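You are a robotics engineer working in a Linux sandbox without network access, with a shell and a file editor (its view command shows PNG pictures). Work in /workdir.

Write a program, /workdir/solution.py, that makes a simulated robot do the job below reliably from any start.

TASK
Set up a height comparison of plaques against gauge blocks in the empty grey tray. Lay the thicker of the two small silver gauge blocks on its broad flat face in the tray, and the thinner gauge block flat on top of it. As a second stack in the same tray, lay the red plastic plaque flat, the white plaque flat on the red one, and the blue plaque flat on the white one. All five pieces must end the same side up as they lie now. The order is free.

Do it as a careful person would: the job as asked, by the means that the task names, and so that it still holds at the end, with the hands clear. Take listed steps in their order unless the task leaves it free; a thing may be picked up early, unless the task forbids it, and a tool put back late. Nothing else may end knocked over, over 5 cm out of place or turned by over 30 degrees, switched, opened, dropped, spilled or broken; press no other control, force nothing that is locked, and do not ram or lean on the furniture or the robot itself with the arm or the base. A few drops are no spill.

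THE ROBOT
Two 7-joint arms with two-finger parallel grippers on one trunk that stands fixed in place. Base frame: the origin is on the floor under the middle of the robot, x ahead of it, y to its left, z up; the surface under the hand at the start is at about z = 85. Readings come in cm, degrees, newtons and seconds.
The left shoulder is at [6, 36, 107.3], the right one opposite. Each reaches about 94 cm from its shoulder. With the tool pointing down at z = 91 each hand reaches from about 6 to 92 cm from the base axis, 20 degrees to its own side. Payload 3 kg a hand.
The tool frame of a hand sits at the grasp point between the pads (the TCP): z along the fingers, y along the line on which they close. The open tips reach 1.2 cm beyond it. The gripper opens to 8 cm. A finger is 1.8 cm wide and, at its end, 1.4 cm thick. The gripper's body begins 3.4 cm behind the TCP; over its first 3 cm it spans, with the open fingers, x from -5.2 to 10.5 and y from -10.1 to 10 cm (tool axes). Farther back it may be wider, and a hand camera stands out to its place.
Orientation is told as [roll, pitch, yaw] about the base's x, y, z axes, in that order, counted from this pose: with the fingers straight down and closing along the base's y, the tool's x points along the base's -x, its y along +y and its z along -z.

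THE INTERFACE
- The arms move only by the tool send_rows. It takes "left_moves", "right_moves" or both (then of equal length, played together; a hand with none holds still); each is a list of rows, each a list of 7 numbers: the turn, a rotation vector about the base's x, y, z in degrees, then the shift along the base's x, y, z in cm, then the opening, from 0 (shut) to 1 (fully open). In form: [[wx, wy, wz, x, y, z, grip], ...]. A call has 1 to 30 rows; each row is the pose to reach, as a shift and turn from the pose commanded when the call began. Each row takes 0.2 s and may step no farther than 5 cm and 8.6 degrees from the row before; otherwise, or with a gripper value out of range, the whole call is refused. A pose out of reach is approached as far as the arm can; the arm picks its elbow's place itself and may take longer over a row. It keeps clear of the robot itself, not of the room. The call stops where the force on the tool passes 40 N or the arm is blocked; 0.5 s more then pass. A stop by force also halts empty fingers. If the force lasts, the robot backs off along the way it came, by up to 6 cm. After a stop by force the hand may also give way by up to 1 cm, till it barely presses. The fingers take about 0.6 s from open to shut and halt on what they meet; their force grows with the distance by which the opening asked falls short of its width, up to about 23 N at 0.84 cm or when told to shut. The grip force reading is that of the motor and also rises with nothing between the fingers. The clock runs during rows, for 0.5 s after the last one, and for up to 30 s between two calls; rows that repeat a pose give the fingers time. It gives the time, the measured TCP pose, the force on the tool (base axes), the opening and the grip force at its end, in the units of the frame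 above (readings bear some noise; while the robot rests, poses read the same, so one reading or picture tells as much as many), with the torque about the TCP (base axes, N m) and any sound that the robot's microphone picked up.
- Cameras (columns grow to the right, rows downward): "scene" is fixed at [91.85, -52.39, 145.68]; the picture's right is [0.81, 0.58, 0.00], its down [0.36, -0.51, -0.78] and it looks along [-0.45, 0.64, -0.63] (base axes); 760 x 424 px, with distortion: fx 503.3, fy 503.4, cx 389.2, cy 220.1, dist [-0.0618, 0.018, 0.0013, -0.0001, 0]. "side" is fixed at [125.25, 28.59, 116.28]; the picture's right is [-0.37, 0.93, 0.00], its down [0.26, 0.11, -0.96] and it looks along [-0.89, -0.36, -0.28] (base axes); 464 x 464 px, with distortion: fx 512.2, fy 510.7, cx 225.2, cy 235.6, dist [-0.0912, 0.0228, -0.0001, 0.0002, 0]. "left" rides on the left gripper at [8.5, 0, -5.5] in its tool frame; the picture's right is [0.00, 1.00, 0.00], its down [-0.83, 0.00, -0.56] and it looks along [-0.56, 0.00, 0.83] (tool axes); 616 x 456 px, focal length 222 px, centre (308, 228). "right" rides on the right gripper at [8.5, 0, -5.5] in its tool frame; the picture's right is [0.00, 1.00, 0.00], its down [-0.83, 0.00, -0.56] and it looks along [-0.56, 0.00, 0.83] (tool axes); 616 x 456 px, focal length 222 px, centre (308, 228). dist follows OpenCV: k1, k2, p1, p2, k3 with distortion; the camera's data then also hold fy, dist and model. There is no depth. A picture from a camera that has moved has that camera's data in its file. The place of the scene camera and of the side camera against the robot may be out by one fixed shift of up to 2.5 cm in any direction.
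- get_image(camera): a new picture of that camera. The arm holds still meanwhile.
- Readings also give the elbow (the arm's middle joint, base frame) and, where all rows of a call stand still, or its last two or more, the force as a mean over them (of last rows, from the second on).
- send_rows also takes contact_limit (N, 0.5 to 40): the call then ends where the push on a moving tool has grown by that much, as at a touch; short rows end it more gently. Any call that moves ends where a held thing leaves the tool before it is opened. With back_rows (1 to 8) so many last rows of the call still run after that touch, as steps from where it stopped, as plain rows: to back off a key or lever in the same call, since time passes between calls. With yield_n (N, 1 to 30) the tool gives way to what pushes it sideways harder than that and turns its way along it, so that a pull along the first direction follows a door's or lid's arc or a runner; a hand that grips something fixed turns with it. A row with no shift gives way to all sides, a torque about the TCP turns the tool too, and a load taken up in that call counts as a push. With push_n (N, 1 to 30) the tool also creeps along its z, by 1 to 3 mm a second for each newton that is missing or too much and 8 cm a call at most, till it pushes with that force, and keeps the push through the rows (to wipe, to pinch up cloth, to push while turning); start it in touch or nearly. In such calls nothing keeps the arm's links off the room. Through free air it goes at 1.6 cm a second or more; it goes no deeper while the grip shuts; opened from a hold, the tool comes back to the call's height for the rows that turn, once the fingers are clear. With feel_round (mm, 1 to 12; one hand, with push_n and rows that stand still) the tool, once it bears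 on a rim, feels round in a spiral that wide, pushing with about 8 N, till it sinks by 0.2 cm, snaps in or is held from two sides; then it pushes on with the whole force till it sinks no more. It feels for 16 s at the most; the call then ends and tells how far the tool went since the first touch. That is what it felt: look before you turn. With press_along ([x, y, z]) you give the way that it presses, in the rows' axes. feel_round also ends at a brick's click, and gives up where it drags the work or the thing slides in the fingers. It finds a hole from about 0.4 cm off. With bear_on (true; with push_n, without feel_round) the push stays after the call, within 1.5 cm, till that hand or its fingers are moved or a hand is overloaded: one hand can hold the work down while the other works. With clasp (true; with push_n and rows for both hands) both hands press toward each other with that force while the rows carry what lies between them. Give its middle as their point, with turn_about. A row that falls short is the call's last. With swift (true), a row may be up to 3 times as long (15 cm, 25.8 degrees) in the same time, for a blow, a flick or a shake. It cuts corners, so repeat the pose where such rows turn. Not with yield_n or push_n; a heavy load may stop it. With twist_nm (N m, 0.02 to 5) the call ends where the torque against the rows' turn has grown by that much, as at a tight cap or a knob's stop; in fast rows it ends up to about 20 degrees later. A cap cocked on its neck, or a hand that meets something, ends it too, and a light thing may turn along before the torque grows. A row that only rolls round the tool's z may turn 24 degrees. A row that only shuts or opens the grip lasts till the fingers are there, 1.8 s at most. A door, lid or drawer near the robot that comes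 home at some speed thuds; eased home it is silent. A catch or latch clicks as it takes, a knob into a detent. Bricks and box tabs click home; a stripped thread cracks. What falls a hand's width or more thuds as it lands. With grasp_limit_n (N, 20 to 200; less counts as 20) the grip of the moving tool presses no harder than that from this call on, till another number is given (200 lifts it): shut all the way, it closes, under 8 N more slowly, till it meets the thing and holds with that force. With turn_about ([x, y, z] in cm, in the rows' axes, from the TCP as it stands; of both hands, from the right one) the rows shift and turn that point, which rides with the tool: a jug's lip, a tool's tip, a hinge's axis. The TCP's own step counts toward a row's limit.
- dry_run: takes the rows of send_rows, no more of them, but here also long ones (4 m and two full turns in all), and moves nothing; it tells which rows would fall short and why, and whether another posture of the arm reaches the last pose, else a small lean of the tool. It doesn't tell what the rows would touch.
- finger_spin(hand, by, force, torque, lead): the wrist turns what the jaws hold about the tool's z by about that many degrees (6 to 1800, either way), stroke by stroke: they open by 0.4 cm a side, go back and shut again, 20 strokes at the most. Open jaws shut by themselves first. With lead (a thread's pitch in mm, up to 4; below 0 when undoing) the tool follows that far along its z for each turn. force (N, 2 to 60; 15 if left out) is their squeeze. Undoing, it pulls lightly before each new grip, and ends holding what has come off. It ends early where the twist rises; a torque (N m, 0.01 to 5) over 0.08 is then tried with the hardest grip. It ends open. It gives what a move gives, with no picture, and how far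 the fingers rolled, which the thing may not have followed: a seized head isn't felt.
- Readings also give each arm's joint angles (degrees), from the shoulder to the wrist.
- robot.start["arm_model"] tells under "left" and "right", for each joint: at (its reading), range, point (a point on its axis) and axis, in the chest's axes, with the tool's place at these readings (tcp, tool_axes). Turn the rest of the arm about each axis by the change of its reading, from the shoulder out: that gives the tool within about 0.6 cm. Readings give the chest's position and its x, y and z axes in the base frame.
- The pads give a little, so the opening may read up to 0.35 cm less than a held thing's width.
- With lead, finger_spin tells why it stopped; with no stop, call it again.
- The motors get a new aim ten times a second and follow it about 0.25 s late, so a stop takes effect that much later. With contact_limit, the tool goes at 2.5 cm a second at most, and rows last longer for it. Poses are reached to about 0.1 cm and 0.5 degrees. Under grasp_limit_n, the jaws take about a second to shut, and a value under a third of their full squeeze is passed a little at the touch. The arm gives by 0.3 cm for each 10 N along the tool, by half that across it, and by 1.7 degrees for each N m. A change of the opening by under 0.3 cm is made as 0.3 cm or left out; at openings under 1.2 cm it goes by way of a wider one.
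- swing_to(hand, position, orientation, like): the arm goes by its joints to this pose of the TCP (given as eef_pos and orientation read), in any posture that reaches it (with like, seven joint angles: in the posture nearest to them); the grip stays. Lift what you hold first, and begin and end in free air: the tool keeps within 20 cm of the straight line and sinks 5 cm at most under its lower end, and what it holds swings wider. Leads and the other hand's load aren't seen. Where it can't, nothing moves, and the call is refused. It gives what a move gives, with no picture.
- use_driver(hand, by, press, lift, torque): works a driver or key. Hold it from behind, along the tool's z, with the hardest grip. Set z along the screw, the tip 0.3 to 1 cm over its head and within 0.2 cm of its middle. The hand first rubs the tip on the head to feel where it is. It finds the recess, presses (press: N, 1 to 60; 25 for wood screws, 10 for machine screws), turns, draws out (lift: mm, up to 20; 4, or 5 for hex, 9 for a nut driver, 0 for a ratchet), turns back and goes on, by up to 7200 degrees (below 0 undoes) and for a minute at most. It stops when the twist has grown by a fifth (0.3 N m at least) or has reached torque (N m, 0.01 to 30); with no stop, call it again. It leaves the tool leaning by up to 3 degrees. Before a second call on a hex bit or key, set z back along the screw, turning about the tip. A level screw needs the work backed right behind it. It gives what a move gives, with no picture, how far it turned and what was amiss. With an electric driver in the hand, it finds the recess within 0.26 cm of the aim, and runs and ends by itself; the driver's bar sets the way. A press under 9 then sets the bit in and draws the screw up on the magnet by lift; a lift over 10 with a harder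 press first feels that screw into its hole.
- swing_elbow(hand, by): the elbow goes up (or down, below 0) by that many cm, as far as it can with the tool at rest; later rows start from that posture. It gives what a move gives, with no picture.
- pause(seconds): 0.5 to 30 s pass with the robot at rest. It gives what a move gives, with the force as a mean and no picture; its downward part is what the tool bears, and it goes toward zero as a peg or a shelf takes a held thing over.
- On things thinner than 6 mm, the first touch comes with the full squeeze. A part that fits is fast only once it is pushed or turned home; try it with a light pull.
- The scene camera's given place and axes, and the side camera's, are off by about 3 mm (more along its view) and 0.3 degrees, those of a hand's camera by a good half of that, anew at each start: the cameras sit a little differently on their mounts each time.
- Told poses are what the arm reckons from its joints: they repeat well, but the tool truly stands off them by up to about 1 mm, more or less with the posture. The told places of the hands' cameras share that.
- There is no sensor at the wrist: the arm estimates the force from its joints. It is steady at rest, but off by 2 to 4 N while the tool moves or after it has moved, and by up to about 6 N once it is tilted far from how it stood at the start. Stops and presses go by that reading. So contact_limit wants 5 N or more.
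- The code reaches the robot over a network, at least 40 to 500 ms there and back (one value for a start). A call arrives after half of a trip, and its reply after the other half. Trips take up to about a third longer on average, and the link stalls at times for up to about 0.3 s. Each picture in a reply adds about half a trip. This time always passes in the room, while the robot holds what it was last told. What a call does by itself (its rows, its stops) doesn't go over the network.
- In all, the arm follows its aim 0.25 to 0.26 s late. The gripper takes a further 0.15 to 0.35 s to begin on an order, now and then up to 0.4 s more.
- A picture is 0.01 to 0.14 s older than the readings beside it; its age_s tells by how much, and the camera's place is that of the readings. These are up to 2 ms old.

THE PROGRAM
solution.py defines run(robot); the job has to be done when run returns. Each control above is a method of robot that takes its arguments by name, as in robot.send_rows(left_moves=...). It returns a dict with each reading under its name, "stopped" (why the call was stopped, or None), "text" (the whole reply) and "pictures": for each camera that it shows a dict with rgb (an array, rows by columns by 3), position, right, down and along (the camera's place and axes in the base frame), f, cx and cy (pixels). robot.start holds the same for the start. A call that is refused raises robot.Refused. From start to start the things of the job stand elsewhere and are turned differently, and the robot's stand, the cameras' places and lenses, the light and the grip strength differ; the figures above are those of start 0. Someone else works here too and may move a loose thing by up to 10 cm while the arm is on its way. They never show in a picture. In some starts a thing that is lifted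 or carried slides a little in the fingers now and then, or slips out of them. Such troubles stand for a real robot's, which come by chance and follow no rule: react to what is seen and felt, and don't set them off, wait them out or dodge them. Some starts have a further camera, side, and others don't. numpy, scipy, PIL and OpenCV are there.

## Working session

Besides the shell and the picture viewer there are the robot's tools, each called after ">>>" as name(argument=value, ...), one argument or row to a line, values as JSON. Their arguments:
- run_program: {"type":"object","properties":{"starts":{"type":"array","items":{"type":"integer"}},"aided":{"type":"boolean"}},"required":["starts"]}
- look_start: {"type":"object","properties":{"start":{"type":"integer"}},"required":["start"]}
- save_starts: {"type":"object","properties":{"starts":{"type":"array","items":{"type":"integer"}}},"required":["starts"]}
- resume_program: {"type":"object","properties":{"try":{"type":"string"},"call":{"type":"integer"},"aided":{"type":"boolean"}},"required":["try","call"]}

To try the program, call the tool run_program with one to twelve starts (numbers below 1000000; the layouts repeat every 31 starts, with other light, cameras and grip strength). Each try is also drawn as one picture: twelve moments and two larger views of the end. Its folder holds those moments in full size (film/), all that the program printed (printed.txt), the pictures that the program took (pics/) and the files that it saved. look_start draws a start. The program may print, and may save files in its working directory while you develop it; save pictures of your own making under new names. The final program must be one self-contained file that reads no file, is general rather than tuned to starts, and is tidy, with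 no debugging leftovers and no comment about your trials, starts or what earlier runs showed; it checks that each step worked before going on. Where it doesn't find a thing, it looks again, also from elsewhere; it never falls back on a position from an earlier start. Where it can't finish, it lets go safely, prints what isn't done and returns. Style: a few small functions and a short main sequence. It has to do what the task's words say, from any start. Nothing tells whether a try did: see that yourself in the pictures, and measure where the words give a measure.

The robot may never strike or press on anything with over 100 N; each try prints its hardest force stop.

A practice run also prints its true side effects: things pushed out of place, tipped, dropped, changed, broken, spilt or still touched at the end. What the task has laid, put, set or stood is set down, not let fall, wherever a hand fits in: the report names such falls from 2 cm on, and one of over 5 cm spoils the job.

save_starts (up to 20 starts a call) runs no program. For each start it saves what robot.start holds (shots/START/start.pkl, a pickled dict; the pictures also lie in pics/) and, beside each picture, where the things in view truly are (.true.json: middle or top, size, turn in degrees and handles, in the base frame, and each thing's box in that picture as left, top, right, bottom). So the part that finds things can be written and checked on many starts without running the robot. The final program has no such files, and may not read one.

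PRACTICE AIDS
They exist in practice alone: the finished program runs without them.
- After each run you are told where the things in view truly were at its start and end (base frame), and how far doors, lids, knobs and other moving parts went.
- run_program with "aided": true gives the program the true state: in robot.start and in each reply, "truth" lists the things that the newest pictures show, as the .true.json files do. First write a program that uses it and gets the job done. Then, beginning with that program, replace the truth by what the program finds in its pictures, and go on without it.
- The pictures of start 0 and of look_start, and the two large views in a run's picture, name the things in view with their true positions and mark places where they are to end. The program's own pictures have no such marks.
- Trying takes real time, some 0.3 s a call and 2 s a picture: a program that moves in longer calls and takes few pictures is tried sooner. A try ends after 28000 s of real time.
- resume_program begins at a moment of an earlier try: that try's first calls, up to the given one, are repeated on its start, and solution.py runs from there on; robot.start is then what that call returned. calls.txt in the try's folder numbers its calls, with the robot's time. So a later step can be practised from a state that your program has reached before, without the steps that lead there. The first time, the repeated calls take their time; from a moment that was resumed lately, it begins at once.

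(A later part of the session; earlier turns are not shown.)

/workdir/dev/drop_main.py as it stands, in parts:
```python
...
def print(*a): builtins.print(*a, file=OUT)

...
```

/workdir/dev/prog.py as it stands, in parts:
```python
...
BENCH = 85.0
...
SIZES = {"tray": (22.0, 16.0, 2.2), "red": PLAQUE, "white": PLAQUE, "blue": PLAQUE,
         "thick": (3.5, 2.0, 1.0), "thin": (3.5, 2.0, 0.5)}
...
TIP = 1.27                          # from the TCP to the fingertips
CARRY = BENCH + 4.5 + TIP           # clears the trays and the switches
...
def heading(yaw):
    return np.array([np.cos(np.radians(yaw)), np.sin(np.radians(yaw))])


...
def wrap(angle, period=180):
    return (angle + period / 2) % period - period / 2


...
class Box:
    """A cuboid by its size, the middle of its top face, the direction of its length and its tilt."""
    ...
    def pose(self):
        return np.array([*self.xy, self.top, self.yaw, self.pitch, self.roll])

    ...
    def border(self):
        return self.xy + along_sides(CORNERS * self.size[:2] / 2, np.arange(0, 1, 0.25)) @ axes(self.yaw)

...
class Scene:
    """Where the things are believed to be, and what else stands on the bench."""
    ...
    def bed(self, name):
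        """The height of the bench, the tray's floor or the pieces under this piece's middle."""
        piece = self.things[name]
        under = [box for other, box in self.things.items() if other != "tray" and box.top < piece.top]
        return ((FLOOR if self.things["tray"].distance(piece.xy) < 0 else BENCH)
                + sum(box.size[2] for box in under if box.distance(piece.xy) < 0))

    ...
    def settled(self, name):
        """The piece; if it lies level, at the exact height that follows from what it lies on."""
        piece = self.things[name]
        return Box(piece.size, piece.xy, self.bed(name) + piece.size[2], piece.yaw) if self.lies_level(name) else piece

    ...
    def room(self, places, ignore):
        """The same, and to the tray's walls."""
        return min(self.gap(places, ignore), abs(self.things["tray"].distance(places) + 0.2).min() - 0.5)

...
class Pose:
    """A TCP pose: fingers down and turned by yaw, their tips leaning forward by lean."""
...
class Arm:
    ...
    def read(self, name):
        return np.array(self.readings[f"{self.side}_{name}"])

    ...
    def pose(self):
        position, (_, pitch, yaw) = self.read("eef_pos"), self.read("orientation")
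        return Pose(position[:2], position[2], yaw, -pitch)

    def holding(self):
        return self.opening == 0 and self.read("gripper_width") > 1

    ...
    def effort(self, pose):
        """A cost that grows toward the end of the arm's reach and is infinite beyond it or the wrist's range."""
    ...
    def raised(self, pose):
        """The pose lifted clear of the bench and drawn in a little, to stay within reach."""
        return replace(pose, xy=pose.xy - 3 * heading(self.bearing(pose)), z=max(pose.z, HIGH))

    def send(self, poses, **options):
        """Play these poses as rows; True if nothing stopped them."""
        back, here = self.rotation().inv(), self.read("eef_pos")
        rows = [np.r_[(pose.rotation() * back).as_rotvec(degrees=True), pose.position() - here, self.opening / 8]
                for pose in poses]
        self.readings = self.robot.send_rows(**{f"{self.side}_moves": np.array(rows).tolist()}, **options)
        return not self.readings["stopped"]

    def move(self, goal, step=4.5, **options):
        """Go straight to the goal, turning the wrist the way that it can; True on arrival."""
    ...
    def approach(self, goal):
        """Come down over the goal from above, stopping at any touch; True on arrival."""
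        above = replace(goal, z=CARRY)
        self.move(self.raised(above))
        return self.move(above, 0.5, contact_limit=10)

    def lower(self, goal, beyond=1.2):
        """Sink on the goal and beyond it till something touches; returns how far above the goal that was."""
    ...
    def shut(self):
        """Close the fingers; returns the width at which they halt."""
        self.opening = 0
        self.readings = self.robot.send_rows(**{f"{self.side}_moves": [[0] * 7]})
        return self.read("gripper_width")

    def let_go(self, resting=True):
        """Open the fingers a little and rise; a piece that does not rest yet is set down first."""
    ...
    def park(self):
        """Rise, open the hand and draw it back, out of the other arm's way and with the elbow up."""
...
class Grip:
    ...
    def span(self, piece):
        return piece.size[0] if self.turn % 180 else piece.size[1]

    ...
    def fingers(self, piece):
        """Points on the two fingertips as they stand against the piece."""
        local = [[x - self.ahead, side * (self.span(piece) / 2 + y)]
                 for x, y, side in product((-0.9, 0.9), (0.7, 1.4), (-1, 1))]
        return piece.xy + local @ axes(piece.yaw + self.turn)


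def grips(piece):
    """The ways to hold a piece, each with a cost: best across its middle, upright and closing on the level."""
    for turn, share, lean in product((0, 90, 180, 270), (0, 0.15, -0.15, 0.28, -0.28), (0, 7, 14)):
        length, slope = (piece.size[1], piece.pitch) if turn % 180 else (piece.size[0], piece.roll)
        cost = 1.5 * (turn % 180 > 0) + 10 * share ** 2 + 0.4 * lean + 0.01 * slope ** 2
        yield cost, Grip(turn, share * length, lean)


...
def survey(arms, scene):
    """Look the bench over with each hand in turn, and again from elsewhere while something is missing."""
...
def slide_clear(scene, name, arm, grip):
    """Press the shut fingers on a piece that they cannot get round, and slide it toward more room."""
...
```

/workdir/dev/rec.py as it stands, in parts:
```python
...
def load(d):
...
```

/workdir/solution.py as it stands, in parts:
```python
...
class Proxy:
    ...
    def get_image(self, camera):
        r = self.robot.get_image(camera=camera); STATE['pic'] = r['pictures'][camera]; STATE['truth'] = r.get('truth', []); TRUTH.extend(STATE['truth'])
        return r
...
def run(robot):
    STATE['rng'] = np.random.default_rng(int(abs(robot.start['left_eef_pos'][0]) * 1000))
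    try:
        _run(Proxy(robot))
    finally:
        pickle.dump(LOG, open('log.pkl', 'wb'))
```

```bash
cd /workdir/dev && ./brief.sh ../runs/014_start34 | cut -c1-260 | head -120
```

```text
== ../runs/014_start34
29.6 red f0 right t0 a0.0 l0 : near s0.72/0.29 low -0.04 w4.39 low -0.03
92.6 white f0 left t0 a2.0 l0 : near s0.75/0.17 low -0.06 w4.39 low -0.05
163.6 blue f0 right t0 a0.0 l0 : PICK-FAILED
212.7 blue f1 right t0 a2.0 l0 : near s0.72/0.37 low -0.01 w4.39 low -0.03
274.5 thick f0 right t0 a0.0 l0 : near s0.73/0.37 low -0.02 w1.94 SLIP w0.0 LAY-FAILED
329.4 thick f1 right t0 a0.0 l0 : near s0.71/0.32 low -0.01 w1.91 <DELIBERATE DROP [68.06 -5.61]> w0.0 LAY-FAILED
392.1 thick f2 right t0 a1.0 l0 : near s0.60/0.30 low 0.00 w1.91 <DELIBERATE DROP [69.58 -2.85]> w0.0 LAY-FAILED
 451.6 SURVEY 8 8 missing {'red'}
      ! blue [81.1, -5.3, 86.2, 48.2, 4.3, 7.9] s0.72  [e0.09 a-0 z87.1 t9]
      ! white [75.8, -4.0, 85.2, 274.8, 0.0, 0.0] s0.44  [e0.09 a-3 z85.9 t0]
      ! red [75.8, -4.0, 85.6, 91.9, 0.0, 0.0] s0.41  [e0.06 a0 z85.9 t0]
 482.3 SURVEY 9 16 missing {'red'}
      ! blue [81.1, -5.2, 86.2, 47.9, 5.3, 7.5] s0.76  [e0.06 a0 z87.1 t9]
 520.7 SURVEY 10 24 missing {'red'}
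      ! blue [81.1, -5.2, 86.2, 48.0, 5.5, 7.6] s0.72  [e0.03 a0 z87.1 t9]
520.7 blue f3 right t0 a-1.1 l14 RELAY: near s0.43/0.16 low 0.90 PICK-FAILED
      ! blue [81.2, -5.2, 86.3, 48.4, 4.5, 7.4] s0.72  [e0.12 a-0 z87.1 t9]
      ! red [75.6, -4.0, 85.6, 96.9, -1.2, -2.6] s0.43 IN [e0.22 a-5 z85.9 t0]
587.8 blue f4 right t270 a-0.7 l14 RELAY: near s0.34/0.45 low -0.03 w6.88 low -0.02
      ! white [78.6, -4.1, 86.2, 67.8, 2.8, 6.8] s0.86  [e0.06 a0 z86.7 t7]
      ! red [75.3, -4.0, 85.2, 91.5, 5.3, 21.5] s0.45  [e0.55 a1 z85.9 t0]
652.3 white f0 right t270 a-1.3 l7 RELAY: near s0.54/0.36 low -0.01 w6.91 SLIP w0.0 LAY-FAILED
708.5 white f1 right t0 a2.0 l0 : near s0.75/0.31 low -0.01 w4.39 SLIP w0.0 LAY-FAILED
 769.7 SURVEY 14 8 missing {'red'}
      ! thick [74.5, -1.4, 86.2, -5.5, 0.0, 0.0] s0.33  [e0.52 a16 z86.9 t180]
      ! white [73.4, -4.8, 86.7, 91.4, -12.9, 0.6] s0.73  [e0.11 a-1 z87.8 t13]
      ! red [75.9, -3.9, 85.4, 93.2, 0.0, 0.0] s0.41  [e0.10 a-1 z85.9 t0]
 800.8 SURVEY 15 16 missing {'red', 'thick'}
      ! thick [74.5, -1.4, 86.2, -5.5, 0.0, 0.0] s0.33  [e0.52 a16 z86.9 t180]
      ! white [73.4, -4.8, 86.8, 91.2, -12.6, 0.4] s0.78  [e0.09 a-1 z87.8 t13]
      ! red [75.9, -3.9, 85.4, 93.2, 0.0, 0.0] s0.43  [e0.10 a-1 z85.9 t0]
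 839.3 SURVEY 16 24 missing {'red'}
      ! thick [74.7, -1.2, 86.0, -1.5, 0.0, 0.0] s0.38  [e0.71 a13 z86.9 t180]
      ! white [73.4, -4.8, 86.8, 91.4, -12.7, 0.9] s0.80  [e0.09 a-1 z87.8 t13]
      ! red [75.9, -3.9, 85.4, 93.2, 0.0, 0.0] s0.39  [e0.10 a-1 z85.9 t0]
839.3 white f2 left t270 a1.3 l0 RELAY: low 0.29 <REACH left [74.26, -6.98, 87.99] reach, approached as far as the arm can: row 9 (row 9: the arm is stretched; short by 0.0 cm and > <SLIDE [73.38 -4.83] [75.5 -6.95] [74.26 -6.98 87.99] [0.9 0. 3.8]>
      ! white [73.9, -6.2, 86.5, 89.6, -12.6, 1.4] s0.70  [e0.01 a-1 z87.4 t13]
909.2 white f3 right t0 a2.0 l0 RELAY: near s0.56/0.17 low 1.18 PICK-FAILED
      ! white [74.0, -6.2, 86.4, 91.0, -12.4, 0.6] s0.71  [e0.06 a-2 z87.4 t13]
963.7 white f4 right t0 a2.0 l0 RELAY: near s0.55/0.10 low 1.28 PICK-FAILED
      ! thick [74.2, -1.6, 87.0, 7.6, 1.7, -8.9] s0.64  [e0.21 a3 z86.9 t180]
      ! white [74.0, -6.2, 86.4, 89.4, -11.8, 2.3] s0.72  [e0.07 a-0 z87.4 t13]
1016.3 white f5 right t0 a2.0 l0 RELAY: low -0.11 <SLIDE [73.95 -6.25] [76.08 -8.37] [ 76.38 -10.51 87.45] [-0.7 2.5 5.3]>
1068.3 SURVEY 20 8 missing {'red'}
      ! red [75.9, -3.9, 85.4, 93.2, 0.0, 0.0] s0.23  [e1.82 a5 z85.9 t0]
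1101.7 SURVEY 21 16 missing {'red'}
      ! red [75.9, -3.9, 85.4, 93.2, 0.0, 0.0] s0.22  [e1.82 a5 z85.9 t0]
1144.5 SURVEY 22 24 missing {'red'}
      ! red [75.9, -3.9, 85.4, 93.2, 0.0, 0.0] s0.20  [e1.82 a5 z85.9 t0]
1144.5 white f6 right t0 a-2.0 l0 RELAY: near s0.73/0.12 low 0.45 PICK-FAILED
1214.1 SURVEY 23 8 missing {'red'}
      ! red [75.9, -3.9, 85.4, 93.2, 0.0, 0.0] s0.23  [e1.75 a5 z85.9 t0]
1245.7 SURVEY 24 16 missing {'red'}
      ! red [75.9, -3.9, 85.4, 93.2, 0.0, 0.0] s0.22  [e1.75 a5 z85.9 t0]
1288.8 SURVEY 25 24 missing {'red'}
      ! red [75.9, -3.9, 85.4, 93.2, 0.0, 0.0] s0.20  [e1.75 a5 z85.9 t0]
1288.8 white f7 right t0 a1.1 l0 RELAY: near s0.71/0.28 low 0.47 PICK-FAILED
1354.8 SURVEY 26 8 missing {'red'}
      ! red [75.9, -3.9, 85.4, 93.2, 0.0, 0.0] s0.25  [e1.82 a4 z85.9 t0]
1386.5 SURVEY 27 16 missing {'red'}
      ! red [75.9, -3.9, 85.4, 93.2, 0.0, 0.0] s0.24  [e1.82 a4 z85.9 t0]
1426.6 SURVEY 28 24 missing {'red'}
      ! red [75.9, -3.9, 85.4, 93.2, 0.0, 0.0] s0.21  [e1.82 a4 z85.9 t0]
1426.6 white f8 right t0 a-2.0 l0 RELAY: low 0.47 <SLIDE [75.92 -7.97] [ 78.04 -10.09] [78.39 -8.41 87.6 ] [-1.4 0.9 5. ]>
1497.4 SURVEY 29 8 missing {'red'}
      ! red [75.9, -3.9, 85.4, 93.2, 0.0, 0.0] s0.22  [e1.97 a4 z85.9 t0]
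1529.7 SURVEY 30 16 missing {'red'}
      ! red [75.9, -3.9, 85.4, 93.2, 0.0, 0.0] s0.19  [e1.97 a4 z85.9 t0]
1569.3 SURVEY 31 24 missing {'red'}
      ! red [75.9, -3.9, 85.4, 93.2, 0.0, 0.0] s0.20  [e1.97 a4 z85.9 t0]
1569.3 white f9 right t0 a1.1 l0 RELAY: near s0.35/0.13 low -0.03 w4.43 low -0.01
1645.0 white f0 right t0 a1.1 l0 : near s0.66/0.33 low -0.03 w4.39 low 0.96 w4.39 low 0.00 LAY-FAILED
1716.8 white f1 right t0 a-1.1 l0 : near s0.74/0.24 low 0.01 w4.39 low 1.08 w4.36 SLIP low -0.03 LAY-FAILED
1786.0 white f2 right t180 a2.0 l0 : low -0.05 <SLIDE [67.43 -4.15] [64.43 -4.15] [63.06 -2.4 86.73] [ 3.5 -1.1 5.9]>
1844.5 white f3 right t180 a-1.1 l0 : near s0.75/0.16 low 0.00 w4.39 low 0.96 w4.39 low 0.04 LAY-FAILED
1913.4 white f4 right t180 a-2.0 l0 : near s0.75/0.12 low -0.01 w4.36 low 0.94 w4.36 low -0.02 LAY-FAILED
1987.8 white f5 right t180 a1.1 l0 : near s0.74/0.17 low -0.02 w4.39 low 1.03 w4.36 low 0.01 LAY-FAILED
2068.2 white f6 right t0 a2.0 l0 : near s0.75/0.24 low -0.04 w4.39 low 0.94 w4.39 low 0.06 LAY-FAILED
2141.9 white f7 right t0 a-1.1 l0 : near s0.75/0.30 low -0.02 w4.36 low 1.08 w4.36 low 0.14 LAY-FAILED
2225.6 white f8 right t180 a-2.0 l0 : near s0.75/0.19 low -0.01 w4.39 low 0.89 w4.39 low 0.05 LAY-FAILED
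2292.8 white f9 right t0 a-2.0 l0 : near s0.75/0.31 low -0.04 w4.39 low 1.03 w4.36 low 0.04 LAY-FAILED
2375.1 white f10 right t180 a1.1 l0 : near s0.75/0.17 low -0.01 w4.36 low 0.97 w4.36 low -0.01 LAY-FAILED
```

```bash
cd /workdir/dev && ./brief.sh ../runs/014_start54 ../runs/014_start48 ../runs/014_start40 ../runs/014_start43 ../runs/014_start56 | cut -c1-260
```

```text
== ../runs/014_start54
32.6 red f0 left t180 a0.0 l0 : PICK-FAILED
82.2 red f1 right t0 a1.1 l0 : near s0.73/0.16 low -0.05 w4.42 low -0.04
152.9 white f0 left t0 a0.0 l0 : near s0.74/0.41 low -0.01 w4.42 low 0.00
224.2 blue f0 left t0 a0.0 l0 : near s0.73/0.21 low -0.01 w4.4 low -0.01
291.2 thick f0 left t180 a0.0 l0 : near s0.73/0.43 low -0.02 w1.95 <DELIBERATE DROP [64.35 -0.36]> w0.0 LAY-FAILED
 354.5 SURVEY 6 8 missing {'thick'}
      ! thick [64.3, -0.4, 86.4, 98.7, 0.0, 0.0] s0.15  [e5.42 a66 z87.0 t90]
 388.0 SURVEY 7 16 missing {'thick'}
      ! thick [64.3, -0.4, 86.4, 98.7, 0.0, 0.0] s0.17  [e5.42 a66 z87.0 t90]
 429.0 SURVEY 8 24 missing {'thick'}
      ! thick [64.3, -0.4, 86.4, 98.7, 0.0, 0.0] s0.21  [e5.42 a66 z87.0 t90]
== ../runs/014_start48
34.2 red f0 right t0 a0.0 l0 : near s0.74/0.12 low -0.04 w4.37 low -0.05
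107.1 white f0 right t180 a1.1 l0 : near s0.55/0.11 low -0.03 w4.38 low -0.04
177.0 blue f0 left t0 a2.0 l0 : near s0.44/0.20 low -0.10 w4.38 low -0.09
244.4 thick f0 right t0 a0.0 l0 : near s0.72/0.10 low -0.03 w1.92 <DELIBERATE DROP [65.62 -7.7 ]> w0.0 LAY-FAILED
304.3 thick f1 right t0 a0.0 l0 : near s0.28/0.31 low -0.05 w1.92 low -0.05
370.3 thin f0 right t180 a0.0 l0 : near s0.72/0.03 low -0.04 w1.88 <DELIBERATE DROP [ 75.41 -10.19]> w0.0 LAY-FAILED
      ! thick [77.3, -10.2, 86.2, 11.7, 7.2, -2.8] s0.57 IN [e0.14 a2 z86.4 t0]
429.7 thin f1 right t0 a1.0 l0 : near s0.64/0.19 low 1.74 PICK-FAILED
483.4 thin f2 right t0 a1.0 l0 : low 0.45 <SLIDE [74.92 -8.63] [ 77.04 -10.75] [ 76.44 -11.51 87.61] [-3.3 2.6 3.9]>
540.2 thin f3 right t0 a1.0 l0 : near s0.65/0.23 low 1.76 PICK-FAILED
595.0 thin f4 right t0 a1.0 l0 : near s0.65/0.27 low 1.75 PICK-FAILED
651.7 thin f5 right t90 a0.0 l0 : low -0.05 <SLIDE [75.01 -8.53] [ 77.13 -10.66] [ 77.42 -11.04 87.11] [-3.4 1.3 4.9]>
708.9 thin f6 right t0 a1.0 l7 : near s0.65/0.33 low -0.03 w1.88 low -0.06
== ../runs/014_start40
30.4 red f0 right t180 a0.0 l0 : near s0.70/0.05 low -0.02 w4.37 low -0.03
91.9 white f0 left t0 a1.1 l0 : near s0.74/0.34 low 0.03 w4.37 low 0.09
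159.1 blue f0 left t0 a1.1 l0 : near s0.72/0.24 low 0.03 w4.37 low 0.05
221.8 thick f0 right t0 a0.0 l0 : near s0.73/0.30 low -0.02 w1.94 <DELIBERATE DROP [ 72.41 -14.49]> w0.0 LAY-FAILED
281.9 thin f1 right t0 a0.5 l0 : near s0.73/0.06 low -0.01 w1.86 <DELIBERATE DROP [ 71.85 -14.72]> w0.0 LAY-FAILED
== ../runs/014_start43
40.3 red f0 left t180 a0.0 l0 : near s0.67/0.13 low -0.04 w4.4 low -0.06
115.7 white f0 left t0 a0.0 l0 : near s0.74/0.07 low -0.05 w4.4 low -0.05
195.2 blue f0 left t180 a0.0 l0 : near s0.72/0.14 low -0.02 w4.4 low -0.02
266.5 thick f0 left t180 a0.0 l0 : near s0.72/0.15 low -0.04 w1.93 low -0.03
338.8 thin f0 left t0 a0.0 l0 : near s0.72/0.06 low -0.03 w1.9 low -0.03
== ../runs/014_start56
34.5 red f0 left t180 a0.0 l0 : near s0.72/0.23 low -0.06 w4.36 low 0.00
101.0 white f0 left t0 a0.0 l0 : near s0.75/0.07 low -0.04 w4.36 SLIP w0.0 LAY-FAILED
159.0 white f1 left t0 a-1.1 l0 : near s0.75/0.19 low -0.03 w4.36 low -0.03
224.9 blue f0 left t180 a0.0 l0 : near s0.74/0.19 low 0.00 w4.36 low -0.04
291.0 thick f0 right t0 a0.0 l0 : near s0.68/0.24 low -0.03 w1.92 low -0.04
353.2 thin f0 right t0 a0.0 l0 : near s0.73/0.19 low -0.03 w1.86 <DELIBERATE DROP [ 67.68 -10.01]> w0.0 LAY-FAILED
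407.4 thin f1 right t270 a0.6 l0 : near s0.64/0.13 low -0.05 w3.36 low -0.05
```

```bash
cd /workdir/runs && for d in 0*; do f=$d/log.txt; [ -f $f ] || f=$d/printed.txt; n=$(grep -c "left the tool" $f); echo -n "$d:$n "; done; echo; grep -B7 "left the tool" 0*/log.txt | grep -E "PLAN|left the tool" | cut -c1-230
```

```text
003_start0:0 004_start0:0 004_start20:0 005_start0:0 005_start20:0 005_start21:0 005_start5:0 006_start1:0 006_start13:0 006_start19:0 006_start2:1 006_start27:0 006_start30:0 006_start6:1 006_start8:0 007_start10:0 007_start11:0 007_start12:1 007_start14:2 007_start15:0 007_start16:0 007_start3:1 007_start4:0 007_start7:3 007_start9:1 008_start17:0 008_start18:0 008_start22:0 008_start23:0 008_start24:0 008_start25:0 009_start26:1 009_start28:0 010_start26:0 011_start26:0 012_start14:0 012_start19:0 012_start2:0 012_start20:0 012_start29:0 012_start7:2 013_start20:0 014_start34:4 014_start40:0 014_start43:0 014_start48:0 014_start54:0 014_start56:1 
006_start2/log.txt:  55.5 left laid [77.04  8.67 88.32] [-0.1, 0.1, -87.8] [-0.7, 0.9, 1.0] 0.0 stopped in row 5 (left hand): the held thing left the tool; the comman True err [0.04 0.07 0.65]
006_start6/log.txt-PLAN white right 0.0 Grip(turn=0, ahead=0.0, lean=0) Box(xy=array([ 76.7, -21.5]), yaw=-89.0, top=86.4, size=(7.0, 4.5, 0.5)) True
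006_start6/log.txt: 158.5 right carried [ 73.71 -18.96  90.83] [-0.1, 0.1, -73.1] [-0.4, -0.5, 0.4] 0.0 stopped in row 10 (right hand): the held thing left the tool; the comm
007_start12/log.txt-PLAN red left 0.0 Grip(turn=0, ahead=0.0, lean=0) Box(xy=array([75.05,  8.65]), yaw=271.0, top=85.9, size=(7.0, 4.5, 0.5)) True
007_start12/log.txt: 133.6 left carried [74.1   7.76 90.76] [-0.1, 0.1, -86.2] [0.2, -0.8, 0.0] 0.0 stopped in row 16 (left hand): the held thing left the tool; the comma
007_start14/log.txt-PLAN thick right 0.0 Grip(turn=0, ahead=0.0, lean=0) Box(xy=array([61.76, -4.16]), yaw=-71.0, top=86.4, size=(3.5, 2.0, 1.0)) True
007_start14/log.txt:  42.0 right carried [53.1   0.37 90.74] [0.2, 0.1, 8.2] [0.7, -1.7, 0.7] 0.0 stopped in row 8 (right hand): the held thing left the tool; the comma
007_start14/log.txt-PLAN thin right 0.0 Grip(turn=0, ahead=0.0, lean=0) Box(xy=array([61.7, -4.1]), yaw=-71.0, top=86.9, size=(3.5, 2.0, 0.5)) True
007_start14/log.txt: 101.5 right carried [57.32 -5.39 90.8 ] [0.0, -0.2, -70.3] [-0.1, -1.8, 1.0] 0.0 stopped in row 4 (right hand): the held thing left the tool; the comma
007_start3/log.txt-PLAN thin right 0.0 Grip(turn=0, ahead=0.0, lean=0) Box(xy=array([ 74.5, -11.8]), yaw=-88.0, top=86.9, size=(3.5, 2.0, 0.5)) True
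007_start3/log.txt:  74.8 right carried [60.72 -4.   90.76] [0.2, 0.0, 58.8] [-1.4, 0.9, -0.8] 0.0 stopped in row 7 (right hand): the held thing left the tool; the comma
007_start7/log.txt-PLAN thin right 0.0 Grip(turn=0, ahead=0.0, lean=0) Box(xy=array([70.1,  5. ]), yaw=80.0, top=86.9, size=(3.5, 2.0, 0.5)) True
007_start7/log.txt:  69.6 right lifted [46.87 -8.94 90.36] [0.0, 0.1, 62.9] [-1.0, 1.1, -0.4] 0.0 stopped in row 4 (right hand): the held thing left the tool; the comma
007_start7/log.txt:  69.6 right carried [46.87 -8.94 90.36] [0.0, 0.1, 62.9] [-1.0, 1.1, -0.4] 0.0 stopped in row 4 (right hand): the held thing left the tool; the comma
007_start7/log.txt-PLAN white left 0.1 Grip(turn=0, ahead=0.0, lean=0) Box(xy=array([69. , -8.5]), yaw=260.0, top=86.4, size=(7.0, 4.5, 0.5)) True
007_start7/log.txt: 159.8 left carried [69.69 -1.95 90.71] [0.0, 0.1, -84.7] [-0.5, 0.0, 0.3] 0.0 stopped in row 8 (left hand): the held thing left the tool; the comman
007_start9/log.txt:  93.9 right laid [71.8  -4.01 88.11] [-0.1, 0.1, 91.2] [-1.2, -1.6, -1.8] 0.0 stopped in row 8 (right hand): the held thing left the tool; the comma True err [0.   0.09 0.44]
009_start26/log.txt-  97.6 PLAN white 0 ('left', Grip(turn=180, ahead=0.0, lean=0), array([69.43, -3.73, 86.4 , 97.89,  0.  ,  0.  ]), '')
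009_start26/log.txt: 122.4   STOP left [70.22, 4.53, 90.8] [1.4, 0.6, -0.3] stopped in row 5 (left hand): the held thing left the tool; the commanded pose is now the measured one
012_start7/log.txt- 570.5 PLAN thick 0 ('left', Grip(turn=0, ahead=0.0, lean=0), array([ 67.95,  -8.76,  86.4 , 259.53,   0.  ,   0.  ]), '')
012_start7/log.txt: 595.6   STOP left [60.42, -2.86, 90.76] [0.3, -1.0, 0.1] stopped in row 16 (left hand): the held thing left the tool; the commanded pose is now the measured one
012_start7/log.txt- 627.4 PLAN thick 1 ('right', Grip(turn=180, ahead=-0.525, lean=0), array([ 67.98,  -8.72,  86.4 , 259.63,   0.  ,   0.  ]), '')
012_start7/log.txt: 650.8   STOP right [58.99, -1.75, 90.72] [0.1, 1.7, -0.4] stopped in row 4 (right hand): the held thing left the tool; the commanded pose is now the measured one
014_start34/log.txt- 274.5 PLAN thick 0 ('right', Grip(turn=0, ahead=0.0, lean=0), array([ 75.2 , -10.78,  86.4 , 362.39,   0.  ,   0.  ]), '')
014_start34/log.txt: 298.4   STOP right [54.79, 3.83, 90.59] [0.8, -0.6, -1.7] stopped in row 4 (right hand): the held thing left the tool; the commanded pose is now the measured one
014_start34/log.txt- 652.3 PLAN white 0 ('right', Grip(turn=270, ahead=-1.2600000000000002, lean=7), array([48. , -6. , 85.5, 90. ,  0. ,  0. ]), 'RELAY')
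014_start34/log.txt: 678.7   STOP right [59.5, -5.56, 90.8] [-0.1, 1.5, -2.2] stopped in row 9 (right hand): the held thing left the tool; the commanded pose is now the measured one
014_start34/log.txt- 708.5 PLAN white 1 ('right', Grip(turn=0, ahead=1.9600000000000002, lean=0), array([75.89, -3.85, 86.4 , 93.17,  0.  ,  0.  ]), '')
014_start34/log.txt: 736.2   STOP right [75.98, -5.74, 90.87] [0.3, 0.5, -1.3] stopped in row 6 (right hand): the held thing left the tool; the commanded pose is now the measured one
014_start34/log.txt-1716.8 PLAN white 1 ('right', Grip(turn=0, ahead=-1.05, lean=0), array([ 77.51,  -4.98,  86.4 , 280.08,   0.  ,   0.  ]), '')
014_start34/log.txt:1752.8   STOP right [62.85, -4.13, 90.67] [1.7, -0.1, -1.2] stopped in row 7 (right hand): the held thing left the tool; the commanded pose is now the measured one
014_start56/log.txt- 101.0 PLAN white 0 ('left', Grip(turn=0, ahead=0.0, lean=0), array([ 70.09,  -3.87,  86.4 , 250.44,   0.  ,   0.  ]), '')
014_start56/log.txt: 127.6   STOP left [68.47, 15.28, 90.77] [-1.6, 1.6, 0.8] stopped in row 5 (left hand): the held thing left the tool; the commanded pose is now the measured one
```

View /workdir/runs/014_start34/film.png

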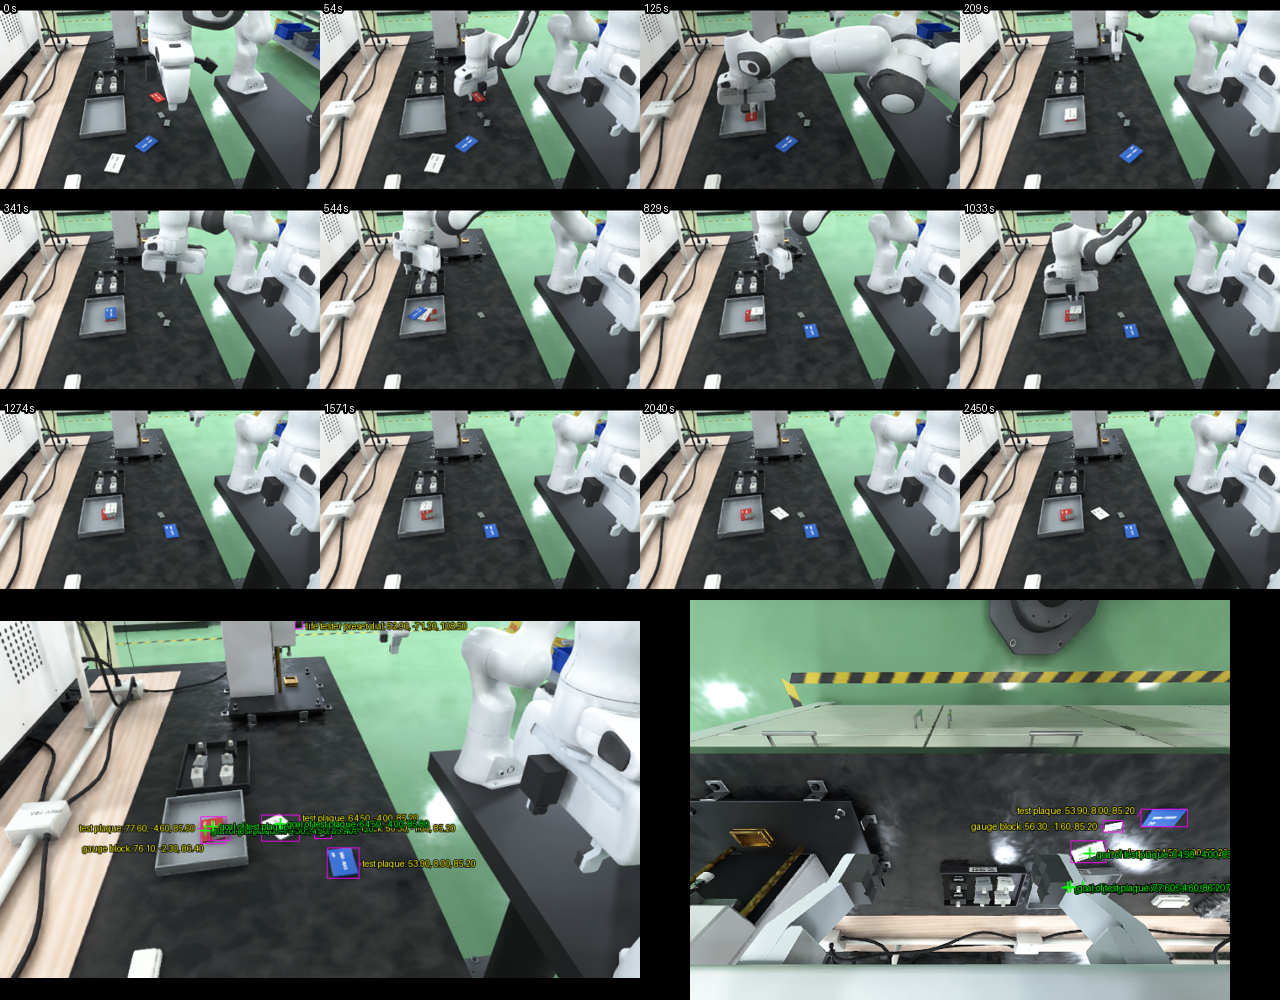

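```bash
cd /workdir/dev && python3 - <<'EOF'
import pickle
L=pickle.load(open('../runs/014_start54/log.pkl','rb'))
for l in L[-12:]:
    for t in l['truth']:
        if t['name'] in('gauge block','tested sample tray'): print(t)
    if l['truth']: print()
L=pickle.load(open('../runs/014_start34/log.pkl','rb'))
for l in L[-3:]:
    for t in l['truth']:
        if t['name'] in('gauge block',): print(t)
EOF
```

```text
{'name': 'gauge block', 'centre': [59.0, -1.2, 86.0], 'size': [3.5, 2.0, 1.0], 'yaw': 165.0, 'tilt': 90, 'foot_top_z': [85.0, 87.0]}
{'name': 'tested sample tray', 'top': [72.8, -0.9, 85.4], 'size': [19.2, 13.2], 'yaw': -81.0}
{'name': 'gauge block', 'centre': [50.0, -2.1, 85.2], 'size': [3.5, 2.0, 0.5], 'yaw': -133.0, 'tilt': 0, 'foot_top_z': [85.0, 85.5]}

{'name': 'gauge block', 'centre': [59.0, -1.2, 86.0], 'size': [3.5, 2.0, 1.0], 'yaw': 165.0, 'tilt': 90, 'foot_top_z': [85.0, 87.0]}
{'name': 'tested sample tray', 'top': [72.8, -0.9, 85.4], 'size': [19.2, 13.2], 'yaw': -81.0}
{'name': 'gauge block', 'centre': [50.0, -2.1, 85.2], 'size': [3.5, 2.0, 0.5], 'yaw': -133.0, 'tilt': 0, 'foot_top_z': [85.0, 85.5]}

{'name': 'gauge block', 'centre': [59.0, -1.2, 86.0], 'size': [3.5, 2.0, 1.0], 'yaw': 165.0, 'tilt': 90, 'foot_top_z': [85.0, 87.0]}
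{'name': 'tested sample tray', 'top': [72.8, -0.9, 85.4], 'size': [19.2, 13.2], 'yaw': -81.0}
{'name': 'gauge block', 'centre': [50.0, -2.1, 85.2], 'size': [3.5, 2.0, 0.5], 'yaw': -133.0, 'tilt': 0, 'foot_top_z': [85.0, 85.5]}

{'name': 'gauge block', 'centre': [59.0, -1.2, 86.0], 'size': [3.5, 2.0, 1.0], 'yaw': 165.0, 'tilt': 90, 'foot_top_z': [85.0, 87.0]}
{'name': 'tested sample tray', 'top': [72.8, -0.9, 85.4], 'size': [19.2, 13.2], 'yaw': -81.0}
{'name': 'gauge block', 'centre': [50.0, -2.1, 85.2], 'size': [3.5, 2.0, 0.5], 'yaw': -133.0, 'tilt': 0, 'foot_top_z': [85.0, 85.5]}

{'name': 'gauge block', 'centre': [59.0, -1.2, 86.0], 'size': [3.5, 2.0, 1.0], 'yaw': 165.0, 'tilt': 90, 'foot_top_z': [85.0, 87.0]}
{'name': 'tested sample tray', 'top': [72.8, -0.9, 85.4], 'size': [19.2, 13.2], 'yaw': -81.0}
{'name': 'gauge block', 'centre': [50.0, -2.1, 85.2], 'size': [3.5, 2.0, 0.5], 'yaw': -133.0, 'tilt': 0, 'foot_top_z': [85.0, 85.5]}

{'name': 'gauge block', 'centre': [59.0, -1.2, 86.0], 'size': [3.5, 2.0, 1.0], 'yaw': 165.0, 'tilt': 90, 'foot_top_z': [85.0, 87.0]}
{'name': 'tested sample tray', 'top': [72.8, -0.9, 85.4], 'size': [19.2, 13.2], 'yaw': -81.0}
{'name': 'gauge block', 'centre': [50.0, -2.1, 85.2], 'size': [3.5, 2.0, 0.5], 'yaw': -133.0, 'tilt': 0, 'foot_top_z': [85.0, 85.5]}

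{'name': 'gauge block', 'centre': [59.0, -1.2, 86.0], 'size': [3.5, 2.0, 1.0], 'yaw': 165.0, 'tilt': 90, 'foot_top_z': [85.0, 87.0]}
{'name': 'tested sample tray', 'top': [72.8, -0.9, 85.4], 'size': [19.2, 13.2], 'yaw': -81.0}
{'name': 'gauge block', 'centre': [50.0, -2.1, 85.2], 'size': [3.5, 2.0, 0.5], 'yaw': -133.0, 'tilt': 0, 'foot_top_z': [85.0, 85.5]}

{'name': 'gauge block', 'centre': [59.0, -1.2, 86.0], 'size': [3.5, 2.0, 1.0], 'yaw': 165.0, 'tilt': 90, 'foot_top_z': [85.0, 87.0]}
{'name': 'tested sample tray', 'top': [72.8, -0.9, 85.4], 'size': [19.2, 13.2], 'yaw': -81.0}
{'name': 'gauge block', 'centre': [50.0, -2.1, 85.2], 'size': [3.5, 2.0, 0.5], 'yaw': -133.0, 'tilt': 0, 'foot_top_z': [85.0, 85.5]}

{'name': 'gauge block', 'centre': [59.0, -1.2, 86.0], 'size': [3.5, 2.0, 1.0], 'yaw': 165.0, 'tilt': 90, 'foot_top_z': [85.0, 87.0]}
{'name': 'tested sample tray', 'top': [72.8, -0.9, 85.4], 'size': [19.2, 13.2], 'yaw': -81.0}
{'name': 'gauge block', 'centre': [50.0, -2.1, 85.2], 'size': [3.5, 2.0, 0.5], 'yaw': -133.0, 'tilt': 0, 'foot_top_z': [85.0, 85.5]}

{'name': 'gauge block', 'centre': [59.0, -1.2, 86.0], 'size': [3.5, 2.0, 1.0], 'yaw': 165.0, 'tilt': 90, 'foot_top_z': [85.0, 87.0]}
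{'name': 'tested sample tray', 'top': [72.8, -0.9, 85.4], 'size': [19.2, 13.2], 'yaw': -81.0}
{'name': 'gauge block', 'centre': [50.0, -2.1, 85.2], 'size': [3.5, 2.0, 0.5], 'yaw': -133.0, 'tilt': 0, 'foot_top_z': [85.0, 85.5]}

{'name': 'gauge block', 'centre': [59.0, -1.2, 86.0], 'size': [3.5, 2.0, 1.0], 'yaw': 165.0, 'tilt': 90, 'foot_top_z': [85.0, 87.0]}
{'name': 'tested sample tray', 'top': [72.8, -0.9, 85.4], 'size': [19.2, 13.2], 'yaw': -81.0}
{'name': 'gauge block', 'centre': [50.0, -2.1, 85.2], 'size': [3.5, 2.0, 0.5], 'yaw': -133.0, 'tilt': 0, 'foot_top_z': [85.0, 85.5]}

{'name': 'gauge block', 'centre': [59.0, -1.2, 86.0], 'size': [3.5, 2.0, 1.0], 'yaw': 165.0, 'tilt': 90, 'foot_top_z': [85.0, 87.0]}
{'name': 'tested sample tray', 'top': [72.8, -0.9, 85.4], 'size': [19.2, 13.2], 'yaw': -81.0}
{'name': 'gauge block', 'centre': [50.0, -2.1, 85.2], 'size': [3.5, 2.0, 0.5], 'yaw': -133.0, 'tilt': 0, 'foot_top_z': [85.0, 85.5]}

{'name': 'gauge block', 'centre': [76.1, -2.3, 86.4], 'size': [3.5, 2.0, 1.0], 'yaw': -162.0, 'tilt': 180, 'foot_top_z': [85.9, 86.9]}
{'name': 'gauge block', 'centre': [56.3, -1.6, 85.2], 'size': [3.5, 2.0, 0.5], 'yaw': 106.0, 'tilt': 0, 'foot_top_z': [85.0, 85.5]}
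{'name': 'gauge block', 'centre': [76.1, -2.3, 86.4], 'size': [3.5, 2.0, 1.0], 'yaw': -162.0, 'tilt': 180, 'foot_top_z': [85.9, 86.9]}
{'name': 'gauge block', 'centre': [56.3, -1.6, 85.2], 'size': [3.5, 2.0, 0.5], 'yaw': 106.0, 'tilt': 0, 'foot_top_z': [85.0, 85.5]}
{'name': 'gauge block', 'centre': [76.1, -2.3, 86.4], 'size': [3.5, 2.0, 1.0], 'yaw': -162.0, 'tilt': 180, 'foot_top_z': [85.9, 86.9]}
{'name': 'gauge block', 'centre': [56.3, -1.6, 85.2], 'size': [3.5, 2.0, 0.5], 'yaw': 106.0, 'tilt': 0, 'foot_top_z': [85.0, 85.5]}
```

```bash
cd /workdir/dev && cat > droptest.py <<'EOF'


# ---------------- drop experiment ----------------
def run(robot):
    out = open('log.txt', 'w', buffering=1)
    arms, scene = [Arm(robot, "left"), Arm(robot, "right")], Scene()
    rng = np.random.default_rng(int(abs(robot.start['left_eef_pos'][0]) * 1000))
    survey(arms, scene)
    tilt = dict(thick=0, thin=0); dead = set()
    def refresh(arm):
        for cam in (arm.side, 'scene'):
            got = set()
            for t in robot.get_image(camera=cam)['truth']:
                if t['name'] == 'gauge block':
                    n = 'thick' if t['size'][2] > .7 else 'thin'; got.add(n)
                    tilt[n] = t['tilt']
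                    scene.things[n] = Box(SIZES[n], np.array(t['centre'][:2]), t['centre'][2] + SIZES[n][2] / 2, t['yaw'])
                if t['name'] == 'tested sample tray':
                    scene.things['tray'] = Box(SIZES['tray'], np.array(t['top'][:2]), 87.2, t['yaw'])
            if name in got: return
    fails = dict(thick=0, thin=0); last = None
    for trial in range(60):
        live = [n for n in ('thick', 'thin') if fails[n] < 6]
        if not live: break
        name = live[(trial // 6) % len(live)]
        tray = scene.things['tray']
        k = min(range(4), key=lambda k: heading(tray.yaw + 90 * k)[0])
        normal_yaw = tray.yaw + 90 * k; normal = heading(normal_yaw)
        rim = tray.xy + normal * (tray.size[k % 2] / 2 - 0.15) + heading(normal_yaw + 90) * (3 if name == 'thick' else -3)
        height = rng.choice([2.7, 4.5]); across = rng.choice([0, 45, 90]); off = rng.uniform(-2, 2)
        piece = scene.settled(name)
        goal = Box(piece.size, rim + off * normal, BENCH + height + piece.size[2], normal_yaw + across)
        best = None
        for arm, (cost, grip), flip in product(arms, grips(piece), (0, 180)):
            g = replace(goal, yaw=goal.yaw + flip)
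            c = cost + arm.effort(grip.pose(piece)) + arm.effort(grip.pose(g)) + 8 * max(0, 1.2 - scene.room(grip.fingers(piece), [name])) ** 2 + rng.uniform(0, 2 * fails[name]) + (3 if last and arm is not last else 0)
            if best is None or c < best[0]: best = c, arm, grip, g
        _, arm, grip, goal = best
        if last and arm is not last: last.park()
        last = arm
        before = tilt[name]
        if 60 < before < 120:
            arm.opening = 0
            way = heading(piece.yaw + 90); way = way if scene.room(piece.border() + 3 * way, [name]) > scene.room(piece.border() - 3 * way, [name]) else -way
            p = Pose(piece.xy - 2.3 * way, scene.bed(name) + 1.6 + TIP, wrap(piece.yaw))
            arm.approach(p); arm.move(p, .5, contact_limit=8); arm.move(replace(arm.pose(), xy=p.xy + 2.5 * way), 1.2); arm.let_go(); arm.move(arm.raised(arm.pose())); refresh(arm); fails[name] += 1
            continue
        if fails[name] % 3 == 2:
            slide_clear(scene, name, arm, grip); ok = False
        else:
            arm.opening = min(8, grip.span(piece) + np.clip(scene.room(grip.fingers(piece), [name]), 0.7, 1.6))
            ok = arm.approach(grip.pose(piece)) and arm.lower(grip.pose(piece), 1.2) < piece.size[2] - .2 + (.6 if 5 < before < 175 else 0) and abs(arm.shut() - grip.span(piece)) < 0.5
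        ok = ok and arm.move(replace(arm.pose(), z=CARRY), 1.5) and arm.move(replace(grip.pose(goal), z=CARRY), 2.5) and arm.move(grip.pose(goal), 1.0)
        if ok:
            arm.opening = arm.read('gripper_width') + 1.5; arm.send([arm.pose()] * 5)
        arm.let_go(); arm.move(arm.raised(arm.pose())); refresh(arm)
        fails[name] = 0 if ok else fails[name] + 1
        if ok: print('DROP', name, height, across, round(off, 2), before, tilt[name], grip.turn % 180, round(float(np.linalg.norm(scene.things[name].xy - goal.xy)), 1), file=out)
        else: print('fail', name, before, file=out)
EOF
cat prog.py droptest.py > ../solution.py
```

```text
(no output)
```

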